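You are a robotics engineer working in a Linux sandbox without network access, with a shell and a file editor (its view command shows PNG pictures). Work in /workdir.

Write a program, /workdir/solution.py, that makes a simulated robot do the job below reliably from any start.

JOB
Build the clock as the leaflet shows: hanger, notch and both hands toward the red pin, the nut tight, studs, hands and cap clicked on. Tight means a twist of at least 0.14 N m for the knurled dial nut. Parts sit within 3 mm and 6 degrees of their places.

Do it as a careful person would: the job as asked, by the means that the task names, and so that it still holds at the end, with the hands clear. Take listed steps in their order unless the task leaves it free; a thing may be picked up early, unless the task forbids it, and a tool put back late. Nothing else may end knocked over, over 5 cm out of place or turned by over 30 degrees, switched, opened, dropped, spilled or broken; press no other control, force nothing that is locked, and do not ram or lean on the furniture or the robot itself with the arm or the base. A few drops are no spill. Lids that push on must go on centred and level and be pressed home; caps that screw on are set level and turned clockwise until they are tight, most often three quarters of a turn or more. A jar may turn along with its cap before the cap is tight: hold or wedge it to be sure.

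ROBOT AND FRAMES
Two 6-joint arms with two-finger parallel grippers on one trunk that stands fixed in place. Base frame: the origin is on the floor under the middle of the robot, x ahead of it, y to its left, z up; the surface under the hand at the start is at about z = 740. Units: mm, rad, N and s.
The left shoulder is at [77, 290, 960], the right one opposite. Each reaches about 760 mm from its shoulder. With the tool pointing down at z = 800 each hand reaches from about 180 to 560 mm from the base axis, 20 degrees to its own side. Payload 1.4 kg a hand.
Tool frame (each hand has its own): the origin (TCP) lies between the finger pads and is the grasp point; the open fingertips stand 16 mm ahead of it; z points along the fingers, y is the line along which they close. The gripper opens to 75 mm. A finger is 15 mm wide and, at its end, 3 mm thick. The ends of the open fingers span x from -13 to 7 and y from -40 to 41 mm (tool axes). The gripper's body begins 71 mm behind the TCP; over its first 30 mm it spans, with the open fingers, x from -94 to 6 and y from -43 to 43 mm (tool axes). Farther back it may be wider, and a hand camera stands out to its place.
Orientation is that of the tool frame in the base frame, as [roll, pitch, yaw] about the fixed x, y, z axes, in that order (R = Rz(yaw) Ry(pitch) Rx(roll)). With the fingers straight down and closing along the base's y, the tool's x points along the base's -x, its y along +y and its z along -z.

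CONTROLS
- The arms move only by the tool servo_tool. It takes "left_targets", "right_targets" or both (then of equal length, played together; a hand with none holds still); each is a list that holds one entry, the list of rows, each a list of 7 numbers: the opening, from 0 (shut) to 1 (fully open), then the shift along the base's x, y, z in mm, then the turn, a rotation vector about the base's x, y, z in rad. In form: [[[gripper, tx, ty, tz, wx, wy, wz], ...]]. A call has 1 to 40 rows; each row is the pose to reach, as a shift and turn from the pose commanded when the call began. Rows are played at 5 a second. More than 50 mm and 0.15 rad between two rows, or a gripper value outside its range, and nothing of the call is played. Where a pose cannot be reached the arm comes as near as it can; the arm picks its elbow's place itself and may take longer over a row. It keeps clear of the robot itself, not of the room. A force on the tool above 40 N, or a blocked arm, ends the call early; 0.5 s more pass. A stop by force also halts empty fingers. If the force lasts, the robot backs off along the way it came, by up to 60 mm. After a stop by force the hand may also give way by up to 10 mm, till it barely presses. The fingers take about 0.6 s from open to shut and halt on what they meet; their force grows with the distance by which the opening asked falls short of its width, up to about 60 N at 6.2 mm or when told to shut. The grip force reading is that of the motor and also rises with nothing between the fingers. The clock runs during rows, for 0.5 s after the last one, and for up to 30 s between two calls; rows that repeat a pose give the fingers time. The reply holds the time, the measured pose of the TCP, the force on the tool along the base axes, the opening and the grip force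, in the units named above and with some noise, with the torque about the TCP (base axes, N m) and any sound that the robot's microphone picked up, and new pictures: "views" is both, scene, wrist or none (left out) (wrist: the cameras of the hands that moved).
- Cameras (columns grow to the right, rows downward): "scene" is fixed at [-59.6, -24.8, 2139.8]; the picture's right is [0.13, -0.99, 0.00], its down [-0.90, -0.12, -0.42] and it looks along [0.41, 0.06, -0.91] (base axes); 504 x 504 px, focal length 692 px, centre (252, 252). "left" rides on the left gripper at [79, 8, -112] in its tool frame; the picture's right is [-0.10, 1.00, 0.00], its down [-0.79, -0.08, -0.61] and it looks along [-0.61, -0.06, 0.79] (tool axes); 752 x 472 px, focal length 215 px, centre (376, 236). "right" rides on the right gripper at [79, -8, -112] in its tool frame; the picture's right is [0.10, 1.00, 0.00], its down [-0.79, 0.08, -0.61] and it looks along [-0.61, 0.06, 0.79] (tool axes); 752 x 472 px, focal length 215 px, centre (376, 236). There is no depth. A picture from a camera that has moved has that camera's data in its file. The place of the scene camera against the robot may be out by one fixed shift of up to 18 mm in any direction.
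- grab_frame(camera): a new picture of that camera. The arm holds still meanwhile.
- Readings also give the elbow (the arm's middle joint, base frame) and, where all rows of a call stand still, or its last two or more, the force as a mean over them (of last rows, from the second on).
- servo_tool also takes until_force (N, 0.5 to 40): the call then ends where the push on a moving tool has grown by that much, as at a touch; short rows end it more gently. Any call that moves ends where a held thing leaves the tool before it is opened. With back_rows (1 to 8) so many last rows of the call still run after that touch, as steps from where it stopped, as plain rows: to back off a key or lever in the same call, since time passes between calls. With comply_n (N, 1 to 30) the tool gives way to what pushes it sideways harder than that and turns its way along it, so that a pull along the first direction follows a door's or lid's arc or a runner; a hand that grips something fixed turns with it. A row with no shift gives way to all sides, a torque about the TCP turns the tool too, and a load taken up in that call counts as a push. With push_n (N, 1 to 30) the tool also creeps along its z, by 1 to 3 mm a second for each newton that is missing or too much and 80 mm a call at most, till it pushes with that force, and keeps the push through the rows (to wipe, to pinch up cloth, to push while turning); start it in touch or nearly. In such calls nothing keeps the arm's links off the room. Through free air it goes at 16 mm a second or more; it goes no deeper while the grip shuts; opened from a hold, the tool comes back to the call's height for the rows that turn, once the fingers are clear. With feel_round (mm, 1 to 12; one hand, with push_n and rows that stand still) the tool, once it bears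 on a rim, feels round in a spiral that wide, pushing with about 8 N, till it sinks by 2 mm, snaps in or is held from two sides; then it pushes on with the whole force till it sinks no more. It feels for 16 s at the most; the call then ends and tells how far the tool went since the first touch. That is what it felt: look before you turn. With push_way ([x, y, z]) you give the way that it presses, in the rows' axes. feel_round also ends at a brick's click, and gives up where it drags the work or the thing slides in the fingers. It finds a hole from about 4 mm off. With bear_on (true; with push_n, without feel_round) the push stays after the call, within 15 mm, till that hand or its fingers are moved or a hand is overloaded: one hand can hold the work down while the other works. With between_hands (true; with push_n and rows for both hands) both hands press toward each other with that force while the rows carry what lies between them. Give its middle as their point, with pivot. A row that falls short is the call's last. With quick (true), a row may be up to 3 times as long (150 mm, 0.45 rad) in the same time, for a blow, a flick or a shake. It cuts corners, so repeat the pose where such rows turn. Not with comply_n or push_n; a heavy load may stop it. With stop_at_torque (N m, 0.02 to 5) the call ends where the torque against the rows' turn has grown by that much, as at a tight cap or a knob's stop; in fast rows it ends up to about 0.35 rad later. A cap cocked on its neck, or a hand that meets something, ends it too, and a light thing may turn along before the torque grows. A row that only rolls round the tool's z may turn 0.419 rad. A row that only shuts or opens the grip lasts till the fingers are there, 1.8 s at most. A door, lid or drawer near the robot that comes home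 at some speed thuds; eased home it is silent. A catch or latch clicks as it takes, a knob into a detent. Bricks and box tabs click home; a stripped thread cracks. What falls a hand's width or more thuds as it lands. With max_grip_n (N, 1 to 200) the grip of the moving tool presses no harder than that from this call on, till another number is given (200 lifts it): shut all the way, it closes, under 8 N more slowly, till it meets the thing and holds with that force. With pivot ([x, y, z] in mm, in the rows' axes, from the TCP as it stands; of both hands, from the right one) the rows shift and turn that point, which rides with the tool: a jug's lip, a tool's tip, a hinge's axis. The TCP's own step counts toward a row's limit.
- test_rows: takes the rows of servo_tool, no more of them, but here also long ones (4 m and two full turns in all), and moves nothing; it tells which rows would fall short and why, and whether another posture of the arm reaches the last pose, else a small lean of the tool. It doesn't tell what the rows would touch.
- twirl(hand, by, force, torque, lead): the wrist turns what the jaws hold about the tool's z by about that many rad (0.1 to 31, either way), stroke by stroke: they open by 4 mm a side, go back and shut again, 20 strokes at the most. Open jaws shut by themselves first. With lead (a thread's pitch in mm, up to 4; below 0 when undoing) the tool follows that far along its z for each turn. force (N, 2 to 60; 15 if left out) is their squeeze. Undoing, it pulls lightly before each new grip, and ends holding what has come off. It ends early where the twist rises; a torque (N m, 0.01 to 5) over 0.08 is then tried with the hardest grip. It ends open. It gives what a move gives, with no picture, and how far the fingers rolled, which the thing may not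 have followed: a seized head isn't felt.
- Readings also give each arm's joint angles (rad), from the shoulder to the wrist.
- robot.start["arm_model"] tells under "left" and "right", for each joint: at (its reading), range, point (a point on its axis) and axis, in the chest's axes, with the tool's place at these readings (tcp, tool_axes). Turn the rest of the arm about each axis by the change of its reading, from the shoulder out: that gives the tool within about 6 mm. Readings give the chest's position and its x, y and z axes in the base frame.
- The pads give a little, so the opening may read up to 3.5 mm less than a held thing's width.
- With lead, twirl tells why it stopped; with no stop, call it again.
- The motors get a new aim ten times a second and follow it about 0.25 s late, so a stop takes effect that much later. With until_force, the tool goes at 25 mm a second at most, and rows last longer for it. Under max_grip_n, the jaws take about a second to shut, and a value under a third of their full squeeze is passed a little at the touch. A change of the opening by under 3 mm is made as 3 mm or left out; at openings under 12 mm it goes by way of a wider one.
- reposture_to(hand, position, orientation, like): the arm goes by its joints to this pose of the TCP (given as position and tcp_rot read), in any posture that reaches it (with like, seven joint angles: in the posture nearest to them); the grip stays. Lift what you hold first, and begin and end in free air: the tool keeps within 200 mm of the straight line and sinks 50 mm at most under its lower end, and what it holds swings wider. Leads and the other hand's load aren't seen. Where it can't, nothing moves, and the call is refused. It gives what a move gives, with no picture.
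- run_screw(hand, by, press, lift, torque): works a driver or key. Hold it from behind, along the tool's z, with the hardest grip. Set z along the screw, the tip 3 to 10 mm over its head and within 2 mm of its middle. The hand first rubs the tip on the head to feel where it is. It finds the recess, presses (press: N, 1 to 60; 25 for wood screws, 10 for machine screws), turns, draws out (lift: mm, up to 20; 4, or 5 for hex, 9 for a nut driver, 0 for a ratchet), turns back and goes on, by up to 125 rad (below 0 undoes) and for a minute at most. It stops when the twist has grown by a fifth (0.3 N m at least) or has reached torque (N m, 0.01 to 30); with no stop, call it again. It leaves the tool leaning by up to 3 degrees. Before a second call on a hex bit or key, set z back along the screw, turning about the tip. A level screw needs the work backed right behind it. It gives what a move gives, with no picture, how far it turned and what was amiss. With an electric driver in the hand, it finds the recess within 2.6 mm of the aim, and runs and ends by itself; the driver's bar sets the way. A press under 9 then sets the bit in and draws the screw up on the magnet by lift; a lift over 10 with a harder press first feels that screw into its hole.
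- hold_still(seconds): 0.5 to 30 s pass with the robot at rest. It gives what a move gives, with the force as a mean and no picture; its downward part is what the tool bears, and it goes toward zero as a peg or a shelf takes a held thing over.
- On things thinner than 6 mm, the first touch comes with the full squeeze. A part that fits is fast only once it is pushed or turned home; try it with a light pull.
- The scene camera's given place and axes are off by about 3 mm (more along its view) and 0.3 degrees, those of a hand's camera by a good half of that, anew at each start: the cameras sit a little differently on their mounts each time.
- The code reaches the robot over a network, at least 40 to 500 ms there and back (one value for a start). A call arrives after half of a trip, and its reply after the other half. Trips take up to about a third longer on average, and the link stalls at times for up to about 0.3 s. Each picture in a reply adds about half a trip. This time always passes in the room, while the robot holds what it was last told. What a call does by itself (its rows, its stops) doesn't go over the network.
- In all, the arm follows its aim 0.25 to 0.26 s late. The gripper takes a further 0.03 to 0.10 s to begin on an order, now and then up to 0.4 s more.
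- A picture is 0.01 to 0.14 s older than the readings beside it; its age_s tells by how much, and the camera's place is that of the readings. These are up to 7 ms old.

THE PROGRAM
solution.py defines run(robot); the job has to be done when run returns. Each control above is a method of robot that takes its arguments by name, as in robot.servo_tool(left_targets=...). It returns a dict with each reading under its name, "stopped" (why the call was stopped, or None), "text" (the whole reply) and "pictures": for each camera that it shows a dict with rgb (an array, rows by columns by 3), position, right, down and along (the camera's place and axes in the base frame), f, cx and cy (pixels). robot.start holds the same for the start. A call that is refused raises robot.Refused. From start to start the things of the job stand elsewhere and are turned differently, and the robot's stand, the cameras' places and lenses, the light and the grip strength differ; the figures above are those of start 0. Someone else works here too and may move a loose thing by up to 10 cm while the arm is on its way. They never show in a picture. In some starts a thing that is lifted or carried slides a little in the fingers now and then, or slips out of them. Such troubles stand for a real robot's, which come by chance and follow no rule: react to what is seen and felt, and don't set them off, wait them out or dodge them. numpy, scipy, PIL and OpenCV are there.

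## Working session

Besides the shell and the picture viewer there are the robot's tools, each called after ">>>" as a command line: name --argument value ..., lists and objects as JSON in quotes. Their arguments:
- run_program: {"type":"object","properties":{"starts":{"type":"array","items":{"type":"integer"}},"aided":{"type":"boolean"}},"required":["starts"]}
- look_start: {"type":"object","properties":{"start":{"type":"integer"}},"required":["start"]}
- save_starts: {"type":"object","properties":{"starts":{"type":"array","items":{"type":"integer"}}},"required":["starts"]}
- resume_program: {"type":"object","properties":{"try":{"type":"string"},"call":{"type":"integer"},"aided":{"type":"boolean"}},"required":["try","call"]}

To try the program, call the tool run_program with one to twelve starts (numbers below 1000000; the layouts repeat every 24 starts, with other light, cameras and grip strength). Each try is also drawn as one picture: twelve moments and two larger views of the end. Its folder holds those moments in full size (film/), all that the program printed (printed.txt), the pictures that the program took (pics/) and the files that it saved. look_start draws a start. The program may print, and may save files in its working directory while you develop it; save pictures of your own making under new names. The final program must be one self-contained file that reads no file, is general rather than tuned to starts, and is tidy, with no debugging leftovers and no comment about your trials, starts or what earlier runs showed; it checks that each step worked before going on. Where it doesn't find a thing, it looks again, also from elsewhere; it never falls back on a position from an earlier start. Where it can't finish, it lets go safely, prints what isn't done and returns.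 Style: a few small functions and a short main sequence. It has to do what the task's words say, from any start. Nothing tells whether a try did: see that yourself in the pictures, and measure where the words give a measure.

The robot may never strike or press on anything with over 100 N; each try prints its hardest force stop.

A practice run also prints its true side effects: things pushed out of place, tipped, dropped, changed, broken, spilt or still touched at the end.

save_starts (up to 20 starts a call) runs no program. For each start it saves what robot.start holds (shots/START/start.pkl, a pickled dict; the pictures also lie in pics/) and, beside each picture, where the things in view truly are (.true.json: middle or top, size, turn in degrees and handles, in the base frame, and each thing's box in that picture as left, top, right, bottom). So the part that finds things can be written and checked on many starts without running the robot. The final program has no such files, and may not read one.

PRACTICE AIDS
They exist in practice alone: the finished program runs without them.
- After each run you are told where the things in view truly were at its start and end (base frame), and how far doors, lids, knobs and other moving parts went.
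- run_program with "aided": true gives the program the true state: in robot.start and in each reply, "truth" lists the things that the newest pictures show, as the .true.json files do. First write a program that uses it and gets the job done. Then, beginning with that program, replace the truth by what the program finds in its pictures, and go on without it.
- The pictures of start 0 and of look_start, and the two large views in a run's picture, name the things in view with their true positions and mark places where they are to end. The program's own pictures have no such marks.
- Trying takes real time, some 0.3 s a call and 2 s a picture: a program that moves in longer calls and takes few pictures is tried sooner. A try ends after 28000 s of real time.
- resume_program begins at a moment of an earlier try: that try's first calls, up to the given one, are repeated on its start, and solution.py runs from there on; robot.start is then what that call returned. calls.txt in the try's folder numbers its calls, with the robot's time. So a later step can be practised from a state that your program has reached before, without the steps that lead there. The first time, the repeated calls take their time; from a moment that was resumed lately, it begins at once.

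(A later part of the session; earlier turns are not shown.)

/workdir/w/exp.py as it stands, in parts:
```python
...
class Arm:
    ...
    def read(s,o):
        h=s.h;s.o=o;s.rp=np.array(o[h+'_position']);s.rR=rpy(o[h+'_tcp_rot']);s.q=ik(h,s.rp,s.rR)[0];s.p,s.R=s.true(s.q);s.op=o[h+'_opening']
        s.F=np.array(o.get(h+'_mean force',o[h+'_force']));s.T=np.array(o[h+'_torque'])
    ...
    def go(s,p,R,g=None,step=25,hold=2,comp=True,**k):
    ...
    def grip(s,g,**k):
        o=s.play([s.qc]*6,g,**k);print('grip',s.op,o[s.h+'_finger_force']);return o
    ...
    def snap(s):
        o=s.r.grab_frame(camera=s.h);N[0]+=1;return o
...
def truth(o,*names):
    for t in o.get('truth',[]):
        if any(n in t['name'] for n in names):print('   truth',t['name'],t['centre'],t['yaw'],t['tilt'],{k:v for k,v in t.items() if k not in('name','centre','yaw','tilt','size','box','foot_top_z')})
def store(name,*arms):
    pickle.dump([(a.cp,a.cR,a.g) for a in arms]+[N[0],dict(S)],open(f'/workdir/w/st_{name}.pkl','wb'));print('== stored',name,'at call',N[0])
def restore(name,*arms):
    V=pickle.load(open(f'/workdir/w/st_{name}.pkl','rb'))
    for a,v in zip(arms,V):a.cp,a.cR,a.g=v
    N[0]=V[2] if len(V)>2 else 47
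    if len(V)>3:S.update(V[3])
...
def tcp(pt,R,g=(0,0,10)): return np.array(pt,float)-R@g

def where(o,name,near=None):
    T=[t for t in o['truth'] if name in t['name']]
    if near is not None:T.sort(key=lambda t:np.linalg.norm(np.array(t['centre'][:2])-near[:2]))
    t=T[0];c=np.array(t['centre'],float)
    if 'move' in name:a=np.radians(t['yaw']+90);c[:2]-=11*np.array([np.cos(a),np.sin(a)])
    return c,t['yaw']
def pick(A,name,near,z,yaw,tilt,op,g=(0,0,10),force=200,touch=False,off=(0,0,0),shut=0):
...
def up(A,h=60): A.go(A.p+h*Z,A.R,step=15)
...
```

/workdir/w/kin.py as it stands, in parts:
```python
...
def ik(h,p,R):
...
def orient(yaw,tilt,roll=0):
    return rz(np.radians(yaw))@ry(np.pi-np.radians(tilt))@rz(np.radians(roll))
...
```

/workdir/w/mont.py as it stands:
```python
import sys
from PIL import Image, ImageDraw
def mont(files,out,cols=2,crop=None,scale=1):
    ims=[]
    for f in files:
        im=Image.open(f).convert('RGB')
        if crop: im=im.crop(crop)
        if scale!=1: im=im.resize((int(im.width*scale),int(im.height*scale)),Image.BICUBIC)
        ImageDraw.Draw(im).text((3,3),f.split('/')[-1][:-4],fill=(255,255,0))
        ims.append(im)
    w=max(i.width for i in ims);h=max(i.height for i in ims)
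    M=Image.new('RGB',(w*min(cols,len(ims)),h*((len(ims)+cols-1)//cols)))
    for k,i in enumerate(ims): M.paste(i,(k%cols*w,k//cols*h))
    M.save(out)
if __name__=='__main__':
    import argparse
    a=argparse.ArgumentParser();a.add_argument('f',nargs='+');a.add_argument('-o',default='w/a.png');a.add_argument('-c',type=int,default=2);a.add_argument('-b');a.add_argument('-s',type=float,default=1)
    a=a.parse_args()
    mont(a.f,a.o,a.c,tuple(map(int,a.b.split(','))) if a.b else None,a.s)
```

```bash
cd /workdir; cat > w/t7.py <<'E'
import sys;sys.path.insert(0,'w')
from kin import *
def u(a): return np.array([np.cos(np.radians(a)),np.sin(np.radians(a)),0])
def ok(h,C,psi,roll,pitch,m4):
    R=orient(psi,90-pitch,roll);q,m=ik(h,np.array(C)-R@[0,0,84],R)
    return m>4 and q[3]>-1.536+m4 and abs(q[4])<1.48 and abs(q[5])<2 and q[1]<2.0
def rng(v):
    out=[];s=None
    for a in range(-180,182,2):
        if a in v and s is None:s=a
        if a not in v and s is not None: out.append((s,a-2));s=None
    return out
for pitch in (0,3):
  print('pitch',pitch)
  for x,y in [(575,85),(575,185),(575,235),(575,285),(575,335),(575,385),(625,235),(625,335),(625,385)]:
    print((x,y))
    for h in('left','right'):
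        for roll in(90,-90):
            a={p+36 for p in range(-180,180,2) if all(ok(h,[x,y,z],p,roll,pitch,.13) for z in (795,845))}
            b={p for p in range(-180,180,2) if all(ok(h,[x-55,y-235,z],p,roll,pitch,.13) for z in(792,845))}
            print('   ',h,roll,'pick(+36)',rng(a),'place',rng(b),'BOTH',rng(a&b))
E
python3 w/t7.py
```

```text
pitch 0
(575, 85)
    left 90 pick(+36) [(56, 70)] place [(-106, -88), (-22, 8)] BOTH []
    left -90 pick(+36) [(-44, -30)] place [(-98, -68), (-2, 18)] BOTH []
    right 90 pick(+36) [(12, 30), (96, 126)] place [] BOTH []
    right -90 pick(+36) [(20, 50), (116, 134)] place [] BOTH []
(575, 185)
    left 90 pick(+36) [(72, 78)] place [(-96, -96), (2, 20)] BOTH []
    left -90 pick(+36) [(-32, -26)] place [(-96, -76), (22, 22)] BOTH []
    right 90 pick(+36) [(20, 118)] place [(78, 84)] BOTH [(78, 84)]
    right -90 pick(+36) [(40, 138)] place [(-26, -22)] BOTH []
(575, 235)
    left 90 pick(+36) [(80, 84)] place [(12, 24)] BOTH []
    left -90 pick(+36) [(-26, -22)] place [(-90, -78)] BOTH []
    right 90 pick(+36) [(32, 114)] place [(78, 90)] BOTH [(78, 90)]
    right -90 pick(+36) [(52, 132)] place [(-24, -12)] BOTH []
(575, 285)
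    left 90 pick(+36) [(86, 88)] place [(22, 26)] BOTH []
    left -90 pick(+36) [(-20, -18)] place [(-84, -78)] BOTH []
    right 90 pick(+36) [(44, 106)] place [(-22, -22), (76, 96)] BOTH [(76, 96)]
    right -90 pick(+36) [(64, 126)] place [(-20, -2), (96, 96)] BOTH [(96, 96)]
(575, 335)
    left 90 pick(+36) [(92, 94)] place [(30, 30)] BOTH []
    left -90 pick(+36) [(-14, -12)] place [] BOTH []
    right 90 pick(+36) [(62, 92)] place [(-20, -10), (72, 100)] BOTH [(72, 92)]
    right -90 pick(+36) [(82, 112)] place [(-18, 10), (92, 102)] BOTH [(92, 102)]
(575, 385)
    left 90 pick(+36) [(96, 100)] place [] BOTH []
    left -90 pick(+36) [(-10, -4)] place [] BOTH []
    right 90 pick(+36) [] place [(-18, 2), (68, 98)] BOTH []
    right -90 pick(+36) [] place [(-8, 22), (88, 106)] BOTH []
(625, 235)
    left 90 pick(+36) [(70, 86)] place [(-90, -86), (6, 28)] BOTH []
    left -90 pick(+36) [(-28, -12)] place [(-88, -66), (26, 28)] BOTH []
    right 90 pick(+36) [(38, 100)] place [(-28, -26), (66, 88)] BOTH [(66, 88)]
    right -90 pick(+36) [(58, 120)] place [(-28, -6), (86, 90)] BOTH [(86, 90)]
(625, 335)
    left 90 pick(+36) [(80, 96)] place [(24, 34)] BOTH []
    left -90 pick(+36) [(-18, -2)] place [(-78, -66)] BOTH []
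    right 90 pick(+36) [] place [(-24, -4), (60, 90)] BOTH []
    right -90 pick(+36) [] place [(-14, 16), (80, 100)] BOTH []
(625, 385)
    left 90 pick(+36) [(84, 102)] place [(32, 38)] BOTH []
    left -90 pick(+36) [(-12, 4)] place [(-72, -64)] BOTH []
    right 90 pick(+36) [] place [(-22, 10), (52, 86)] BOTH []
    right -90 pick(+36) [] place [(-4, 30), (72, 104)] BOTH []
pitch 3
(575, 85)
    left 90 pick(+36) [(-44, -36), (48, 72)] place [(-104, -78), (-28, 10)] BOTH []
    left -90 pick(+36) [(-44, -22), (62, 70)] place [(-98, -60), (-10, 16)] BOTH []
    right 90 pick(+36) [(12, 38), (90, 128)] place [(-56, -48), (-34, -34), (62, 72)] BOTH []
    right -90 pick(+36) [(18, 56), (108, 134)] place [(-36, -26), (70, 70), (84, 92)] BOTH []
(575, 185)
    left 90 pick(+36) [(-32, -28), (62, 80)] place [(-94, -84), (-6, 22)] BOTH []
    left -90 pick(+36) [(-32, -16), (76, 78)] place [(-96, -70), (10, 20)] BOTH []
    right 90 pick(+36) [(18, 120)] place [(-40, -40), (-26, -24), (68, 84)] BOTH [(68, 84)]
    right -90 pick(+36) [(38, 140)] place [(-28, -12), (80, 84)] BOTH [(80, 84)]
(575, 235)
    left 90 pick(+36) [(-40, -40), (-26, -24), (70, 84)] place [(-90, -84), (4, 24)] BOTH []
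    left -90 pick(+36) [(-26, -12), (80, 84), (98, 98)] place [(-90, -70), (18, 24)] BOTH []
    right 90 pick(+36) [(30, 114)] place [(-24, -18), (70, 90)] BOTH [(70, 90)]
    right -90 pick(+36) [(50, 134)] place [(-24, -4), (84, 90)] BOTH [(84, 90)]
(575, 285)
    left 90 pick(+36) [(-34, -34), (-20, -18), (76, 90)] place [(-84, -80), (12, 28)] BOTH []
    left -90 pick(+36) [(-22, -6), (86, 88), (102, 104)] place [(-84, -68), (24, 26), (40, 40)] BOTH []
    right 90 pick(+36) [(42, 108)] place [(-20, -10), (70, 96)] BOTH [(70, 96)]
    right -90 pick(+36) [(62, 128)] place [(-22, 6), (84, 94)] BOTH [(84, 94)]
(575, 335)
    left 90 pick(+36) [(-28, -28), (-14, -12), (80, 96)] place [(-94, -90), (-76, -76), (18, 32)] BOTH []
    left -90 pick(+36) [(-16, 0), (92, 94), (108, 108)] place [(-78, -66), (30, 30), (44, 48)] BOTH []
    right 90 pick(+36) [(58, 96)] place [(-18, -2), (66, 102)] BOTH [(66, 96)]
    right -90 pick(+36) [(78, 116)] place [(-20, 16), (84, 100)] BOTH [(84, 100)]
(575, 385)
    left 90 pick(+36) [(-10, -6), (86, 102)] place [(-92, -84), (-70, -70), (26, 36)] BOTH []
    left -90 pick(+36) [(-10, 6), (98, 100), (114, 114)] place [(-72, -62), (34, 34), (48, 56)] BOTH []
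    right 90 pick(+36) [] place [(-16, 10), (60, 98)] BOTH []
    right -90 pick(+36) [] place [(-10, 28), (78, 104)] BOTH []
(625, 235)
    left 90 pick(+36) [(-28, -20), (62, 88)] place [(-88, -76), (-2, 30)] BOTH []
    left -90 pick(+36) [(-28, -4), (78, 86)] place [(-90, -60), (16, 28)] BOTH []
    right 90 pick(+36) [(36, 102)] place [(-28, -16), (60, 90)] BOTH [(60, 90)]
    right -90 pick(+36) [(56, 122)] place [(-30, 2), (76, 88)] BOTH [(76, 88)]
(625, 335)
    left 90 pick(+36) [(-18, -10), (74, 98)] place [(-78, -72), (16, 36)] BOTH []
    left -90 pick(+36) [(-18, 6), (88, 96)] place [(-78, -58), (30, 34)] BOTH []
    right 90 pick(+36) [] place [(-22, 4), (54, 92)] BOTH []
    right -90 pick(+36) [] place [(-16, 24), (72, 98)] BOTH []
(625, 385)
    left 90 pick(+36) [(-12, -4), (78, 104)] place [(-72, -68), (22, 40)] BOTH []
    left -90 pick(+36) [(-14, 12), (92, 102)] place [(-72, -56), (36, 38)] BOTH []
    right 90 pick(+36) [] place [(-20, 24), (40, 88)] BOTH []
    right -90 pick(+36) [] place [(-6, 42), (60, 102)] BOTH []
```

```bash
cd /workdir; cat > w/t7.py <<'E'
import sys;sys.path.insert(0,'w')
from kin import *
def u(a): return np.array([np.cos(np.radians(a)),np.sin(np.radians(a)),0])
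def need(h,C,psi,roll,m4=.13):
    for pitch in range(0,50):
        R=orient(psi,90-pitch,roll);q,m=ik(h,np.array(C)-84*u(psi),R)
        if m>4 and q[3]>-1.536+m4 and abs(q[4])<1.46 and abs(q[5])<1.98 and q[1]<2.0:return pitch
    return 99
P=range(-20,50,5)
print('place heading',list(P))
for x,y in [(575,85),(575,185),(575,235),(575,285),(575,335),(575,385),(625,235),(625,335),(625,385)]:
    for roll in(90,-90):
        print((x,y),'%3d'%roll,' '.join('%2d/%-2d'%(need('left',[x,y,795],p-35,roll),need('left',[x-55,y-235,800],p,roll)) for p in P))
E
python3 w/t7.py
```

```text
place heading [-20, -15, -10, -5, 0, 5, 10, 15, 20, 25, 30, 35, 40, 45]
(575, 85)  90 12/0  15/0  17/0  18/0  19/0  20/0  19/0  18/99 17/99 15/99 12/99 10/99  7/99  4/99
(575, 85) -90  4/7   7/5  10/3  12/1  15/0  17/0  18/0  19/0  20/99 19/99 18/99 17/99 15/99 12/99
(575, 185)  90  8/10 11/8  15/5  17/3  20/1  22/0  23/0  23/0  22/0  21/99 20/99 18/99 15/99 12/99
(575, 185) -90  2/16  4/14  7/13  9/10 12/8  15/5  18/3  20/1  21/1  22/99 23/99 22/99 21/99 20/99
(575, 235)  90  5/15  8/12 12/10 15/7  18/5  20/2  22/1  23/0  24/0  23/5  22/19 21/99 19/99 16/99
(575, 235) -90  1/20  2/19  4/17  7/15 10/12 13/9  16/6  18/4  21/2  22/99 23/99 24/99 23/99 22/99
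(575, 285)  90  3/19  5/17  8/14 11/12 15/9  18/6  21/4  22/2  24/1  24/0  24/6  23/9  21/99 19/99
(575, 285) -90  0/23  1/22  2/21  4/19  7/17 10/14 13/11 16/7  18/5  21/2  22/99 24/99 24/3  24/99
(575, 335)  90 99/23  2/21  5/19  8/16 11/13 14/10 18/7  20/5  22/3  23/1  24/2  24/7  23/6  21/23
(575, 335) -90  7/25  0/25  1/24  2/23  4/21  6/19  9/15 12/12 15/8  18/5  20/3  22/99 23/99 24/1 
(575, 385)  90 99/26 99/25  2/23  4/21  7/18 10/15 14/11 17/8  19/6  21/3  23/2  23/4  23/7  22/6 
(575, 385) -90 12/25  7/26  0/27  0/26  2/25  4/23  6/20  9/17 12/13 14/9  17/99 20/99 21/99 23/99
(625, 235)  90  3/12  5/9   8/7  11/5  13/2  15/0  17/0  18/0  18/0  18/0  17/5  16/99 14/99 12/99
(625, 235) -90  0/15  0/15  1/14  3/12  6/10  8/7  11/5  13/3  15/1  17/0  18/99 18/99 18/99 17/99
(625, 335)  90 99/19  2/18  3/16  6/13  8/11 11/8  13/5  16/3  17/1  18/0  19/0  18/2  18/7  16/99
(625, 335) -90  4/20  0/20  0/20  0/19  1/18  3/16  6/13  8/10 11/7  13/5  15/3  17/1  18/99 19/99
(625, 385)  90 99/22  2/21  1/19  3/17  5/15  8/12 10/9  13/7  15/4  17/2  18/1  18/0  18/4  17/7 
(625, 385) -90 99/20  4/21  0/22  0/22  0/21  1/19  3/17  5/15  8/11 10/8  13/6  15/3  17/1  18/99
```

```bash
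cd /workdir
cat > solution.py <<'E'
import sys
sys.path.insert(0,'/workdir/w')
from exp import *
def u(a): return np.array([np.cos(np.radians(a)),np.sin(np.radians(a)),0])
def run(robot):
    L=Arm(robot,'left');Rr=Arm(robot,'right');restore('d',L,Rr)
    C=np.array([575,285,795.]);R=orient(-20,90-24,90);tip=np.array([0,0,16.]);P=C-69*u(-20)-4.5*Z
    L.go([450,300,900],orient(-20,45,30),g=30)
    Rr.go([500,-110,900],orient(50,22),views='wrist')
    L.go(tcp(P-40*u(-20)+70*Z,R,tip),R);L.go(tcp(P-40*u(-20),R,tip),R,step=10);truth(L.snap(),'poured')
    L.go(tcp(P,R,tip),R,step=6);print(L.p+L.R@tip-P);L.snap();L.grip(0,max_grip_n=15);print(L.p+L.R@tip-P);truth(L.snap(),'poured')
    for z,pt in((10,24),(20,22),(35,19),(50,15),(70,12)):
        R=orient(-20,90-pt,90)
        L.go(tcp(P+z*Z,R,tip),R,step=5);print(z,L.p+L.R@tip-P,np.degrees(Rot.from_matrix(L.R@R.T).as_rotvec()),L.F,L.T.tolist(),L.op);truth(L.snap(),'poured')
    L.grip(0,max_grip_n=200);truth(L.snap(),'poured')
    g=np.array([0,0,85.])
    R=orient(15,87,90);J=np.array([520,49.5,792.])
    L.go(tcp(J+65*Z,R,g),R,step=12);print(L.p+L.R@g-J,np.degrees(Rot.from_matrix(L.R@R.T).as_rotvec()));truth(Rr.snap(),'poured');L.snap()
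    store('e',L,Rr)
E
```

```text
(no output)
```

>>> resume_program --try "runs/017_start0" --call 88 --aided true

```text
start 0: the program crashed; ended at 164 s after 3 calls; force stops 0; side effects: none; picture: runs/020_start0/film.png
truly, at the start (base frame, mm): clock movement middle [321.0, 99.0, 769.0], turned 75.0 degrees; poured dial middle [575.0, 285.0, 795.0], turned -125.0 degrees; rubber washer middle [388.0, -110.0, 741.0], turned 148.0 degrees; brass washer middle [513.0, -109.0, 741.0], turned 163.0 degrees; knurled dial nut middle [369.0, -5.0, 744.0], turned 168.0 degrees; hour stud middle [484.0, -323.0, 747.0], turned 104.0 degrees; hour stud middle [671.0, -122.0, 747.0], turned 149.0 degrees; hour stud middle [386.0, -160.0, 747.0], turned 162.0 degrees; hour stud middle [412.0, -64.0, 747.0], turned 130.0 degrees; short hour hand middle [497.0, 338.0, 744.0], turned -66.0 degrees; long minute hand middle [454.0, 424.0, 744.0], turned 110.0 degrees; centre cap middle [397.0, 73.0, 745.0], turned -75.0 degrees
truly, at the end (base frame, mm): clock movement middle [531.0, 50.0, 799.0], turned -90.0 degrees; poured dial middle [575.0, 285.0, 795.0], turned -125.0 degrees; rubber washer middle [520.0, 51.0, 787.0], turned 172.0 degrees; brass washer middle [513.0, -109.0, 741.0], turned 163.0 degrees; knurled dial nut middle [369.0, -5.0, 744.0], turned 168.0 degrees; hour stud middle [484.0, -323.0, 747.0], turned 104.0 degrees; hour stud middle [671.0, -122.0, 747.0], turned 149.0 degrees; hour stud middle [386.0, -160.0, 747.0], turned 162.0 degrees; hour stud middle [412.0, -64.0, 747.0], turned 130.0 degrees; short hour hand middle [497.0, 338.0, 744.0], turned -66.0 degrees; long minute hand middle [454.0, 424.0, 744.0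], turned 110.0 degrees; centre cap middle [397.0, 73.0, 745.0], turned -75.0 degrees; leaflet middle [837.0, 55.0, 873.0], turned -91.0 degrees
Traceback (most recent call last):
  File "solution.py", line 10, in run
    L.go(tcp(P-40*u(-20)+70*Z,R,tip),R);L.go(tcp(P-40*u(-20),R,tip),R,step=10);truth(L.snap(),'poured')
                                        ~~~~^^^^^^^^^^^^^^^^^^^^^^^^^^^^^^^^^^
  File "/workdir/w/exp.py", line 41, in go
    p=np.array(p,float);q=s.solve(p,R)
                          ~~~~~~~^^^^^
  File "/workdir/w/exp.py", line 23, in solve
    assert m>1 and abs(q[3])<1.53 and abs(q[4])<1.53 and abs(q[5])<2.05,(p,q,m)
           ^^^^^^^^^^^^^^^^^^^^^^^^^^^^^^^^^^^^^^^^^^^^^^^^^^^^^^^^^^^^
AssertionError: (array([458.8, 327.3, 797. ]), array([ 0.2,  0.8,  1.2, -1.6, -0.5,  1.8]), np.float64(360.7222020151754))
```

```bash
cd /workdir; python3 - <<'E'
s=open('solution.py').read()
s=s.replace("R=orient(-20,90-24,90)","R=orient(-20,90-27,90)").replace("g=30)","g=33)")
s=s.replace("L.go(tcp(P-40*u(-20)+70*Z,R,tip),R);L.go(tcp(P-40*u(-20),R,tip),R,step=10)","L.go(tcp(P-40*R[:,2]+60*Z,R,tip),R);L.go(tcp(P-40*R[:,2],R,tip),R,step=10)")
open('solution.py','w').write(s)
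E
```

```text
(no output)
```

>>> resume_program --try "runs/017_start0" --call 88 --aided true

```text
start 0: the program crashed; ended at 182 s after 15 calls; force stops 0; side effects: clock dial is still touched; picture: runs/021_start0/film.png
truly, at the start (base frame, mm): clock movement middle [321.0, 99.0, 769.0], turned 75.0 degrees; poured dial middle [575.0, 285.0, 795.0], turned -125.0 degrees; rubber washer middle [388.0, -110.0, 741.0], turned 148.0 degrees; brass washer middle [513.0, -109.0, 741.0], turned 163.0 degrees; knurled dial nut middle [369.0, -5.0, 744.0], turned 168.0 degrees; hour stud middle [484.0, -323.0, 747.0], turned 104.0 degrees; hour stud middle [671.0, -122.0, 747.0], turned 149.0 degrees; hour stud middle [386.0, -160.0, 747.0], turned 162.0 degrees; hour stud middle [412.0, -64.0, 747.0], turned 130.0 degrees; short hour hand middle [497.0, 338.0, 744.0], turned -66.0 degrees; long minute hand middle [454.0, 424.0, 744.0], turned 110.0 degrees; centre cap middle [397.0, 73.0, 745.0], turned -75.0 degrees
truly, at the end (base frame, mm): clock movement middle [531.0, 50.0, 799.0], turned -90.0 degrees; poured dial middle [572.0, 283.0, 807.0], turned -125.0 degrees; rubber washer middle [520.0, 51.0, 787.0], turned 172.0 degrees; brass washer middle [513.0, -109.0, 741.0], turned 163.0 degrees; knurled dial nut middle [369.0, -5.0, 744.0], turned 168.0 degrees; hour stud middle [671.0, -122.0, 747.0], turned 149.0 degrees; hour stud middle [386.0, -160.0, 747.0], turned 162.0 degrees; hour stud middle [412.0, -64.0, 747.0], turned 130.0 degrees; short hour hand middle [497.0, 338.0, 744.0], turned -66.0 degrees; long minute hand middle [454.0, 424.0, 744.0], turned 110.0 degrees; centre cap middle [397.0, 73.0,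 745.0], turned -75.0 degrees; leaflet middle [837.0, 55.0, 873.0], turned -91.0 degrees
   truth poured dial [575.0, 285.0, 795.0] -125.0 0 {}
[ 0.9 -0.1 -0.7]
grip 13.0 10.3
[6.  0.  6.1]
   truth poured dial [579.0, 284.0, 796.0] -126.0 2 {}
10 [ 8.3  0.3 28.4] [ 0.6 -4.5 -0.8] [ 0.4 -1.   2. ] [-0.12, -0.25, 0.04] 7.2
   truth poured dial [580.0, 283.0, 802.0] -126.0 14 {}
20 [ 6.8 -0.7 34.2] [ 0.5 -3.1 -0.6] [ 1.6  0.  -1.8] [-0.04, -0.19, 0.03] 6.5
   truth poured dial [578.0, 283.0, 804.0] -126.0 16 {}
35 [ 1.8 -0.3 40.1] [-0.  -1.  -0.4] [ 1.1 -0.1 -0.3] [0.01, -0.05, -0.03] 5.8
   truth poured dial [572.0, 283.0, 807.0] -125.0 18 {}
Traceback (most recent call last):
  File "solution.py", line 14, in run
    L.go(tcp(P+z*Z,R,tip),R,step=5);print(z,L.p+L.R@tip-P,np.degrees(Rot.from_matrix(L.R@R.T).as_rotvec()),L.F,L.T.tolist(),L.op);truth(L.snap(),'poured')
    ~~~~^^^^^^^^^^^^^^^^^^^^^^^^^^^
  File "/workdir/w/exp.py", line 41, in go
    p=np.array(p,float);q=s.solve(p,R)
                          ~~~~~~~^^^^^
  File "/workdir/w/exp.py", line 23, in solve
    assert m>1 and abs(q[3])<1.53 and abs(q[4])<1.53 and abs(q[5])<2.05,(p,q,m)
           ^^^^^^^^^^^^^^^^^^^^^^^^^^^^^^^^^^^^^^^^^^^^^^^^^^^^^^^^^^^^
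AssertionError: (array([495.6, 313.9, 844.6]), array([ 0.1,  0.7,  1.1, -1.6, -0.5,  1.7]), np.float64(343.7126804793577))
```

```bash
cd /workdir; python3 - <<'E'
s=open('solution.py').read()
s=s.replace("((10,24),(20,22),(35,19),(50,15),(70,12))","((15,26),(40,23),(70,21),(120,18))")
s=s.replace("    L.go(tcp(J+65*Z,R,g),R,step=12)","    L.go(tcp(J+100*Z,R,g),R,step=12);truth(Rr.snap(),'poured')\n    L.go(tcp(J+55*Z,R,g),R,step=12)")
open('solution.py','w').write(s)
E
```

```text
(no output)
```

>>> resume_program --try "runs/017_start0" --call 88 --aided true

```text
start 0: the program ran to its end; ended at 201 s after 24 calls; force stops 0; side effects: clock dial is still touched; picture: runs/022_start0/film.png
truly, at the start (base frame, mm): clock movement middle [321.0, 99.0, 769.0], turned 75.0 degrees; poured dial middle [575.0, 285.0, 795.0], turned -125.0 degrees; rubber washer middle [388.0, -110.0, 741.0], turned 148.0 degrees; brass washer middle [513.0, -109.0, 741.0], turned 163.0 degrees; knurled dial nut middle [369.0, -5.0, 744.0], turned 168.0 degrees; hour stud middle [484.0, -323.0, 747.0], turned 104.0 degrees; hour stud middle [671.0, -122.0, 747.0], turned 149.0 degrees; hour stud middle [386.0, -160.0, 747.0], turned 162.0 degrees; hour stud middle [412.0, -64.0, 747.0], turned 130.0 degrees; short hour hand middle [497.0, 338.0, 744.0], turned -66.0 degrees; long minute hand middle [454.0, 424.0, 744.0], turned 110.0 degrees; centre cap middle [397.0, 73.0, 745.0], turned -75.0 degrees
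truly, at the end (base frame, mm): clock movement middle [531.0, 50.0, 799.0], turned -90.0 degrees; poured dial middle [521.0, 47.0, 838.0], turned -92.0 degrees; rubber washer middle [520.0, 51.0, 787.0], turned 172.0 degrees; brass washer middle [513.0, -109.0, 741.0], turned 163.0 degrees; knurled dial nut middle [369.0, -5.0, 744.0], turned 168.0 degrees; hour stud middle [671.0, -122.0, 747.0], turned 149.0 degrees; hour stud middle [386.0, -160.0, 747.0], turned 162.0 degrees; hour stud middle [412.0, -64.0, 747.0], turned 130.0 degrees; short hour hand middle [497.0, 338.0, 744.0], turned -66.0 degrees; long minute hand middle [454.0, 424.0, 744.0], turned 110.0 degrees; centre cap middle [397.0, 73.0, 745.0], turned -75.0 degrees; leaflet middle [837.0, 55.0, 873.0], turned -91.0 degrees
   truth poured dial [575.0, 285.0, 795.0] -125.0 0 {}
[ 0.3 -0.6 -1. ]
grip 12.4 14.5
[ 6.6 -0.2  8.6]
   truth poured dial [579.0, 284.0, 797.0] -126.0 3 {}
15 [12.  -0.2 39.4] [ 0.5 -5.5 -0.8] [ 1.2 -0.7  0.7] [-0.13, -0.24, 0.02] 5.8
   truth poured dial [581.0, 283.0, 805.0] -126.0 20 {}
40 [ 2.3 -0.2 46.4] [ 0.1 -1.6 -0.6] [ 1.3 -0.5  0.3] [0.0, -0.07, 0.01] 5.8
   truth poured dial [570.0, 282.0, 810.0] -126.0 21 {}
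70 [-6.1 -1.3 57.5] [-0.2  2.9 -0. ] [ 0.6 -0.1 -4.1] [0.07, 0.05, -0.03] 5.8
   truth poured dial [560.0, 283.0, 817.0] -125.0 24 {}
120 [ -5.9   1.1 105.2] [-0.6  2.7  0.1] [ 0.6 -0.8 -3.8] [0.09, 0.06, 0.01] 5.8
   truth poured dial [563.0, 284.0, 869.0] -126.0 21 {}
grip 5.4 60.2
   truth poured dial [563.0, 286.0, 870.0] -125.0 21 {}
   truth poured dial [523.0, 47.0, 882.0] -92.0 4 {}
[-1.8  0.  48. ] [ 0.7  0.8 -0.4]
   truth poured dial [521.0, 48.0, 838.0] -92.0 4 {}
== stored e at call 112
```

```bash
cd /workdir; ls runs/022_start0/pics | grep png; python3 w/mont.py $(ls runs/022_start0/pics/*right.png | tail -3) $(ls runs/022_start0/pics/*left.png | tail -1) $(ls runs/022_start0/pics/*left.png | tail -9 | head -2) -c 2
```

```text
115_left.png
117_right.png
121_left.png
124_left.png
126_left.png
128_left.png
131_left.png
133_left.png
135_left.png
138_left.png
140_right.png
143_right.png
144_left.png
```

View /workdir/w/a.png

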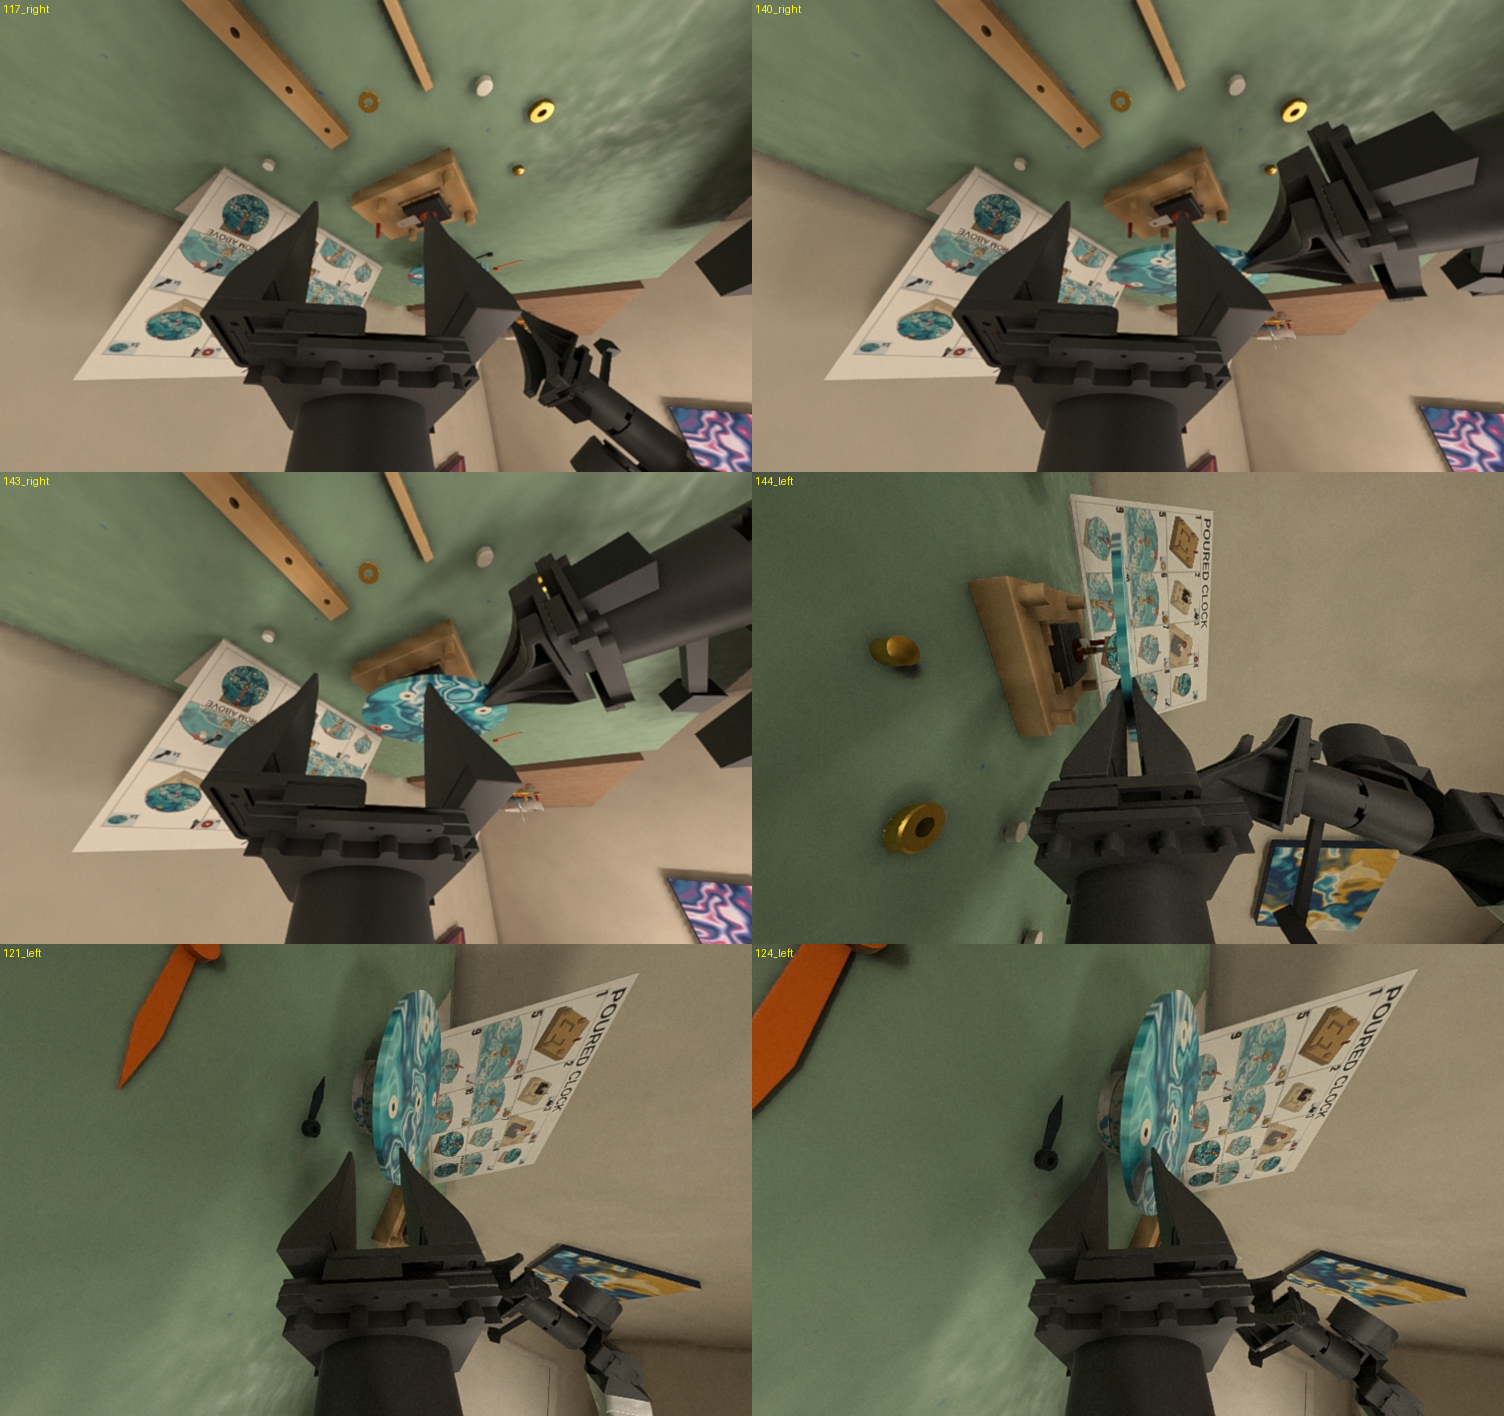

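```bash
cd /workdir
cat > solution.py <<'E'
import sys
sys.path.insert(0,'/workdir/w')
from exp import *
def u(a): return np.array([np.cos(np.radians(a)),np.sin(np.radians(a)),0])
def run(robot):
    L=Arm(robot,'left');Rr=Arm(robot,'right');restore('e',L,Rr)
    Rr.go([480,-100,900],orient(55,5),g=0,views='wrist')
    g=np.array([0,0,85.]);R=orient(17,89,90);J=np.array([520,49.5,792.]);off=np.zeros(3)
    for z in (50,46,42,38,33,28,23,18,13,8,5):
        L.go(tcp(J+z*Z+off,R,g),R,step=3,comp=False);o=Rr.snap();c,a=where(o,'poured');print(z,off,c-J,L.p+L.R@g-J,L.F,np.degrees(Rot.from_matrix(L.R@R.T).as_rotvec()));truth(o,'poured')
        if z>40:off+=(J+z*Z-c)*[.8,.8,.8]
    L.grip(14);truth(Rr.snap(),'poured')
    L.go(L.p-40*u(17)+8*Z,orient(17,84,90),step=5);truth(Rr.snap(),'poured','rubber','move')
    L.go(L.p+120*Z,orient(17,70,90));L.go([380,300,920],orient(0,20))
    Rr.go([350,-350,920],orient(0,20))
    store('f',L,Rr)
    g,a=pick(L,'brass',[513,-109],740.8,-42,30,38,g=(4.5,0,16),touch=True,force=15)
    R=orient(-30,30);J=np.array([520,49.5,796])
    L.go(tcp(L.p*[1,1,0]+870*Z,R,g),R);L.go(tcp(J+60*Z,R,g),R);L.go(tcp(J+40*Z,R,g),R);o=L.snap();truth(o,'brass');c,a=where(o,'brass');g=L.R.T@(c-L.p);print(g)
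    for z in (36,32,28,24,20,16,12,8,4):
        L.go(tcp(J+z*Z,R,g),R,step=2,hold=2,comp=False);e=L.p+L.R@g-J;print(z,e,L.F)
        if e[2]-z>6:break
    truth(L.snap(),'brass')
    L.go(L.p,L.R);L.grip(35);truth(L.snap(),'brass');up(L,70);truth(L.snap(),'brass');store('g',L,Rr)
E
```

```text
(no output)
```

>>> resume_program --try "runs/022_start0" --call 112 --aided true

```text
start 0: the program crashed; ended at 271 s after 44 calls; force stops 0; side effects: clock washer is still touched; picture: runs/023_start0/film.png
truly, at the start (base frame, mm): clock movement middle [321.0, 99.0, 769.0], turned 75.0 degrees; poured dial middle [575.0, 285.0, 795.0], turned -125.0 degrees; rubber washer middle [388.0, -110.0, 741.0], turned 148.0 degrees; brass washer middle [513.0, -109.0, 741.0], turned 163.0 degrees; knurled dial nut middle [369.0, -5.0, 744.0], turned 168.0 degrees; hour stud middle [484.0, -323.0, 747.0], turned 104.0 degrees; hour stud middle [671.0, -122.0, 747.0], turned 149.0 degrees; hour stud middle [386.0, -160.0, 747.0], turned 162.0 degrees; hour stud middle [412.0, -64.0, 747.0], turned 130.0 degrees; short hour hand middle [497.0, 338.0, 744.0], turned -66.0 degrees; long minute hand middle [454.0, 424.0, 744.0], turned 110.0 degrees; centre cap middle [397.0, 73.0, 745.0], turned -75.0 degrees
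truly, at the end (base frame, mm): clock movement middle [530.0, 51.0, 799.0], turned -90.0 degrees; poured dial middle [518.0, 50.0, 792.0], turned -90.0 degrees; brass washer middle [513.0, -106.0, 798.0], turned 161.0 degrees; knurled dial nut middle [369.0, -5.0, 744.0], turned 168.0 degrees; hour stud middle [484.0, -323.0, 747.0], turned 104.0 degrees; hour stud middle [671.0, -122.0, 747.0], turned 149.0 degrees; hour stud middle [386.0, -160.0, 747.0], turned 162.0 degrees; hour stud middle [412.0, -64.0, 747.0], turned 130.0 degrees; short hour hand middle [497.0, 338.0, 744.0], turned -66.0 degrees; long minute hand middle [454.0, 424.0, 744.0], turned 110.0 degrees; centre cap middle [397.0, 73.0, 745.0], turned -75.0 degrees; leaflet middle [837.0, 55.0, 873.0], turned -91.0 degrees
834.0] -90.0 2 {}
38 [-2.4  2.   8. ] [ 1.   0.5 41. ] [-2.3  2.6 43.4] [-0.9  1.6  1. ] [ 0.5  0.3 -0.4]
   truth poured dial [521.0, 50.0, 833.0] -90.0 2 {}
33 [-2.4  2.   8. ] [ 0.   1.5 36. ] [-2.9  2.9 38.3] [-1.1  2.2  1. ] [ 0.6  0.4 -0.4]
   truth poured dial [520.0, 51.0, 828.0] -90.0 2 {}
28 [-2.4  2.   8. ] [ 0.   0.5 30. ] [-2.9  3.  32.5] [-1.2  2.   1.6] [ 0.6  0.5 -0.3]
   truth poured dial [520.0, 50.0, 822.0] -90.0 2 {}
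23 [-2.4  2.   8. ] [ 0.   0.5 26. ] [-2.6  3.  27.9] [-1.1  1.2  1.4] [ 0.7  0.4 -0.3]
   truth poured dial [520.0, 50.0, 818.0] -90.0 2 {}
18 [-2.4  2.   8. ] [-1.   1.5 21. ] [-3.4  3.9 23.3] [-1.1  1.3  0.7] [ 0.6  0.5 -0.3]
   truth poured dial [519.0, 51.0, 813.0] -90.0 2 {}
13 [-2.4  2.   8. ] [-1.   1.5 16. ] [-3.3  3.7 17.6] [-1.1  2.1  2.2] [ 0.6  0.5 -0.3]
   truth poured dial [519.0, 51.0, 808.0] -90.0 2 {}
8 [-2.4  2.   8. ] [-1.   1.5 12. ] [-3.2  3.2 13.9] [-0.8  1.2  1.1] [ 0.6  0.4 -0.4]
   truth poured dial [519.0, 51.0, 804.0] -90.0 2 {}
5 [-2.4  2.   8. ] [0.  0.5 9. ] [-3.   3.  10.9] [-1.1  1.1  1.4] [ 0.7  0.4 -0.3]
   truth poured dial [520.0, 50.0, 801.0] -90.0 2 {}
grip 14.5 0.2
   truth poured dial [520.0, 51.0, 794.0] -90.0 2 {}
   truth clock movement [530.0, 51.0, 799.0] -90.0 0 {}
   truth poured dial [518.0, 50.0, 792.0] -90.0 0 {}
   truth rubber washer [519.0, 51.0, 787.0] 171.0 0 {}
== stored f at call 142
fine 3 [ 0.2 -2.1  0.2]
touch [ 1.  -0.8  0. ] [ 1.4 -1.3  1.5]
grip 19.6 12.2
g [ 5.9 -0.4 15.2]
   truth brass washer [513.0, -106.0, 798.0] 161.0 1 {}
opening 19.6
Traceback (most recent call last):
  File "solution.py", line 19, in run
    L.go(tcp(L.p*[1,1,0]+870*Z,R,g),R);L.go(tcp(J+60*Z,R,g),R);L.go(tcp(J+40*Z,R,g),R);o=L.snap();truth(o,'brass');c,a=where(o,'brass');g=L.R.T@(c-L.p);print(g)
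    ~~~~^^^^^^^^^^^^^^^^^^^^^^^^^^^^^^
  File "/workdir/w/exp.py", line 41, in go
    p=np.array(p,float);q=s.solve(p,R)
                          ~~~~~~~^^^^^
  File "/workdir/w/exp.py", line 23, in solve
    assert m>1 and abs(q[3])<1.53 and abs(q[4])<1.53 and abs(q[5])<2.05,(p,q,m)
           ^^^^^^^^^^^^^^^^^^^^^^^^^^^^^^^^^^^^^^^^^^^^^^^^^^^^^^^^^^^^
AssertionError: (array([ 508. , -103.6,  886.1]), array([-0.8,  1.2, -1.3,  1. ,  0.1, -0.2]), np.float64(0.31239217705865485))
```

```bash
cd /workdir; cat runs/023_start0/printed.txt
```

```text
50 [0. 0. 0.] [ 2.  -2.5 44. ] [-0.6 -0.1 45.6] [-2.   3.3  2.3] [ 0.6  0.4 -0.5]
   truth poured dial [522.0, 47.0, 836.0] -90.0 2 {}
46 [-1.6  2.   4.8] [ 1.  -0.5 42. ] [-1.7  1.8 44.8] [ 1.3 -1.8 -3. ] [ 0.7  0.5 -0.4]
   truth poured dial [521.0, 49.0, 834.0] -90.0 2 {}
42 [-2.4  2.4  8. ] [ 0.   0.5 42. ] [-2.7  2.9 43.9] [ 0.6 -1.  -1.1] [ 0.8  0.5 -0.4]
   truth poured dial [520.0, 50.0, 834.0] -90.0 2 {}
38 [-2.4  2.   8. ] [ 1.   0.5 41. ] [-2.3  2.6 43.4] [-0.9  1.6  1. ] [ 0.5  0.3 -0.4]
   truth poured dial [521.0, 50.0, 833.0] -90.0 2 {}
33 [-2.4  2.   8. ] [ 0.   1.5 36. ] [-2.9  2.9 38.3] [-1.1  2.2  1. ] [ 0.6  0.4 -0.4]
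   truth poured dial [520.0, 51.0, 828.0] -90.0 2 {}
28 [-2.4  2.   8. ] [ 0.   0.5 30. ] [-2.9  3.  32.5] [-1.2  2.   1.6] [ 0.6  0.5 -0.3]
   truth poured dial [520.0, 50.0, 822.0] -90.0 2 {}
23 [-2.4  2.   8. ] [ 0.   0.5 26. ] [-2.6  3.  27.9] [-1.1  1.2  1.4] [ 0.7  0.4 -0.3]
   truth poured dial [520.0, 50.0, 818.0] -90.0 2 {}
18 [-2.4  2.   8. ] [-1.   1.5 21. ] [-3.4  3.9 23.3] [-1.1  1.3  0.7] [ 0.6  0.5 -0.3]
   truth poured dial [519.0, 51.0, 813.0] -90.0 2 {}
13 [-2.4  2.   8. ] [-1.   1.5 16. ] [-3.3  3.7 17.6] [-1.1  2.1  2.2] [ 0.6  0.5 -0.3]
   truth poured dial [519.0, 51.0, 808.0] -90.0 2 {}
8 [-2.4  2.   8. ] [-1.   1.5 12. ] [-3.2  3.2 13.9] [-0.8  1.2  1.1] [ 0.6  0.4 -0.4]
   truth poured dial [519.0, 51.0, 804.0] -90.0 2 {}
5 [-2.4  2.   8. ] [0.  0.5 9. ] [-3.   3.  10.9] [-1.1  1.1  1.4] [ 0.7  0.4 -0.3]
   truth poured dial [520.0, 50.0, 801.0] -90.0 2 {}
grip 14.5 0.2
   truth poured dial [520.0, 51.0, 794.0] -90.0 2 {}
   truth clock movement [530.0, 51.0, 799.0] -90.0 0 {}
   truth poured dial [518.0, 50.0, 792.0] -90.0 0 {}
   truth rubber washer [519.0, 51.0, 787.0] 171.0 0 {}
== stored f at call 142
fine 3 [ 0.2 -2.1  0.2]
touch [ 1.  -0.8  0. ] [ 1.4 -1.3  1.5]
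grip 19.6 12.2
g [ 5.9 -0.4 15.2]
   truth brass washer [513.0, -106.0, 798.0] 161.0 1 {}
opening 19.6
Traceback (most recent call last):
  File "solution.py", line 19, in run
    L.go(tcp(L.p*[1,1,0]+870*Z,R,g),R);L.go(tcp(J+60*Z,R,g),R);L.go(tcp(J+40*Z,R,g),R);o=L.snap();truth(o,'brass');c,a=where(o,'brass');g=L.R.T@(c-L.p);print(g)
    ~~~~^^^^^^^^^^^^^^^^^^^^^^^^^^^^^^
  File "/workdir/w/exp.py", line 41, in go
    p=np.array(p,float);q=s.solve(p,R)
                          ~~~~~~~^^^^^
  File "/workdir/w/exp.py", line 23, in solve
    assert m>1 and abs(q[3])<1.53 and abs(q[4])<1.53 and abs(q[5])<2.05,(p,q,m)
           ^^^^^^^^^^^^^^^^^^^^^^^^^^^^^^^^^^^^^^^^^^^^^^^^^^^^^^^^^^^^
AssertionError: (array([ 508. , -103.6,  886.1]), array([-0.8,  1.2, -1.3,  1. ,  0.1, -0.2]), np.float64(0.31239217705865485))
```

```bash
cd /workdir
cat > solution.py <<'E'
import sys
sys.path.insert(0,'/workdir/w')
from exp import *
def u(a): return np.array([np.cos(np.radians(a)),np.sin(np.radians(a)),0])
def run(robot):
    L=Arm(robot,'left');Rr=Arm(robot,'right');restore('f',L,Rr)
    g,a=pick(L,'brass',[513,-109],740.8,-42,30,38,g=(4.5,0,16),touch=True,force=15)
    R=orient(-30,30);J=np.array([518.5,50,796])
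    L.go(tcp([480,-60,860],R,g),R);L.go(tcp(J+60*Z,R,g),R);L.go(tcp(J+40*Z,R,g),R);o=L.snap();truth(o,'brass');c,a=where(o,'brass');g=L.R.T@(c-L.p);print(g)
    for z in (36,30,24,18,12,6,3):
        L.go(tcp(J+z*Z,R,g),R,step=2,hold=2,comp=False);e=L.p+L.R@g-J;print(z,e,L.F)
        if e[2]-z>6:break
    truth(L.snap(),'brass')
    L.go(L.p,L.R);L.grip(35);truth(L.snap(),'brass');up(L,70);truth(L.snap(),'brass');store('g',L,Rr)
    L.go([380,0,880],orient(-40,25))
    g,a=pick(L,'nut',[369,-5],744.5,-40,25,38,g=(3,0,14.5),force=200)
    R=orient(-30,25);J=np.array([518.5,50,811.5])
    L.go(tcp([400,0,860],R,g),R);L.go(tcp(J+50*Z,R,g),R);L.go(tcp(J+28*Z,R,g),R);o=L.snap();truth(o,'nut');c,a=where(o,'nut');g=L.R.T@(c-L.p);print(g)
    S['g']=g;store('h',L,Rr)
    for z in (22,16,10,6,3,0,-3,-6,-9):
        L.go(tcp(J+z*Z,R,g),R,step=2,hold=2,comp=False);e=L.p+L.R@g-J;print(z,e,L.F)
        if e[2]-z>7:break
    truth(L.snap(),'nut');store('i',L,Rr)
E
```

```text
(no output)
```

>>> resume_program --try "runs/023_start0" --call 142 --aided true

```text
start 0: the program ran to its end; ended at 342 s after 59 calls; force stops 0; side effects: clock nut is still touched; picture: runs/024_start0/film.png
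truly, at the start (base frame, mm): clock movement middle [321.0, 99.0, 769.0], turned 75.0 degrees; poured dial middle [575.0, 285.0, 795.0], turned -125.0 degrees; rubber washer middle [388.0, -110.0, 741.0], turned 148.0 degrees; brass washer middle [513.0, -109.0, 741.0], turned 163.0 degrees; knurled dial nut middle [369.0, -5.0, 744.0], turned 168.0 degrees; hour stud middle [484.0, -323.0, 747.0], turned 104.0 degrees; hour stud middle [671.0, -122.0, 747.0], turned 149.0 degrees; hour stud middle [386.0, -160.0, 747.0], turned 162.0 degrees; hour stud middle [412.0, -64.0, 747.0], turned 130.0 degrees; short hour hand middle [497.0, 338.0, 744.0], turned -66.0 degrees; long minute hand middle [454.0, 424.0, 744.0], turned 110.0 degrees; centre cap middle [397.0, 73.0, 745.0], turned -75.0 degrees
truly, at the end (base frame, mm): clock movement middle [530.0, 51.0, 799.0], turned -90.0 degrees; poured dial middle [518.0, 50.0, 792.0], turned -90.0 degrees; brass washer middle [519.0, 50.0, 796.0], turned 174.0 degrees; knurled dial nut middle [519.0, 51.0, 807.0], turned 177.0 degrees; hour stud middle [484.0, -323.0, 747.0], turned 104.0 degrees; hour stud middle [671.0, -122.0, 747.0], turned 149.0 degrees; hour stud middle [386.0, -160.0, 747.0], turned 162.0 degrees; hour stud middle [412.0, -64.0, 747.0], turned 130.0 degrees; short hour hand middle [497.0, 338.0, 744.0], turned -66.0 degrees; long minute hand middle [454.0, 424.0, 744.0], turned 110.0 degrees; centre cap middle [397.0, 73.0, 745.0], turned -75.0 degrees; leaflet middle [837.0, 55.0, 873.0], turned -91.0 degrees
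fine 3 [-0.2 -0.9 -2.9]
touch [-0.5  0.1 -0.2] [ 1.2 -1.4  1.2]
grip 19.6 12.4
g [ 5.2  0.  15.4]
   truth brass washer [513.0, -107.0, 801.0] 162.0 0 {}
opening 19.6
   truth brass washer [519.0, 53.0, 835.0] 174.0 0 {}
[ 5.2  3.2 15.9]
36 [-0.4  1.8 37.9] [-2.9  2.4 -0. ]
30 [ 1.   1.  32.7] [0.4 0.2 0.4]
24 [ 1.3  0.6 27.8] [ 1.1 -0.7  0.9]
18 [ 0.7  0.9 21.5] [-1.2  1.3  0.9]
12 [ 1.2  0.5 16.1] [0.5 0.5 0.8]
6 [ 1.2  1.4 10.1] [-0.1 -0.   1.1]
3 [0. 1. 8.] [-1.4  0.9  0.8]
   truth brass washer [519.0, 50.0, 804.0] 174.0 0 {}
grip 34.6 0.1
   truth brass washer [519.0, 50.0, 796.0] 174.0 0 {}
   truth brass washer [519.0, 50.0, 796.0] 174.0 0 {}
== stored g at call 173
fine 3 [-0.8  1.1 -0.5]
grip 19.6 59.5
g [ 3.5  0.2 14.2]
   truth knurled dial nut [368.0, -4.0, 804.0] 168.0 0 {}
   truth long minute hand [454.0, 424.0, 744.0] 110.0 0 {}
opening 19.6
   truth knurled dial nut [519.0, 54.0, 837.0] 178.0 0 {}
   truth long minute hand [454.0, 424.0, 744.0] 110.0 0 {}
[ 2.9  1.2 13.3]
== stored h at call 191
22 [ 0.7  2.6 21.5] [ 0.9 -0.1  0.3]
16 [ 1.5  0.9 19.3] [0.1 0.  0.8]
10 [ 0.7  1.1 13.7] [0.5 0.2 0.5]
6 [-0.4  1.2  9.5] [ 1.5 -0.2  1.1]
3 [0.2 1.2 6.5] [-0.5  0.   0.8]
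0 [0.5 1.1 3.6] [-0.3  0.4  0.7]
-3 [0.9 1.  0.1] [-1.6  1.3  1.7]
-6 [ 1.1  0.6 -0.4] [-2.4  1.2  1.4]
-9 [ 0.6  0.  -4.5] [ 1.9 -0.9  1.3]
   truth knurled dial nut [519.0, 51.0, 807.0] 177.0 0 {}
   truth long minute hand [454.0, 424.0, 744.0] 110.0 0 {}
== stored i at call 201
```

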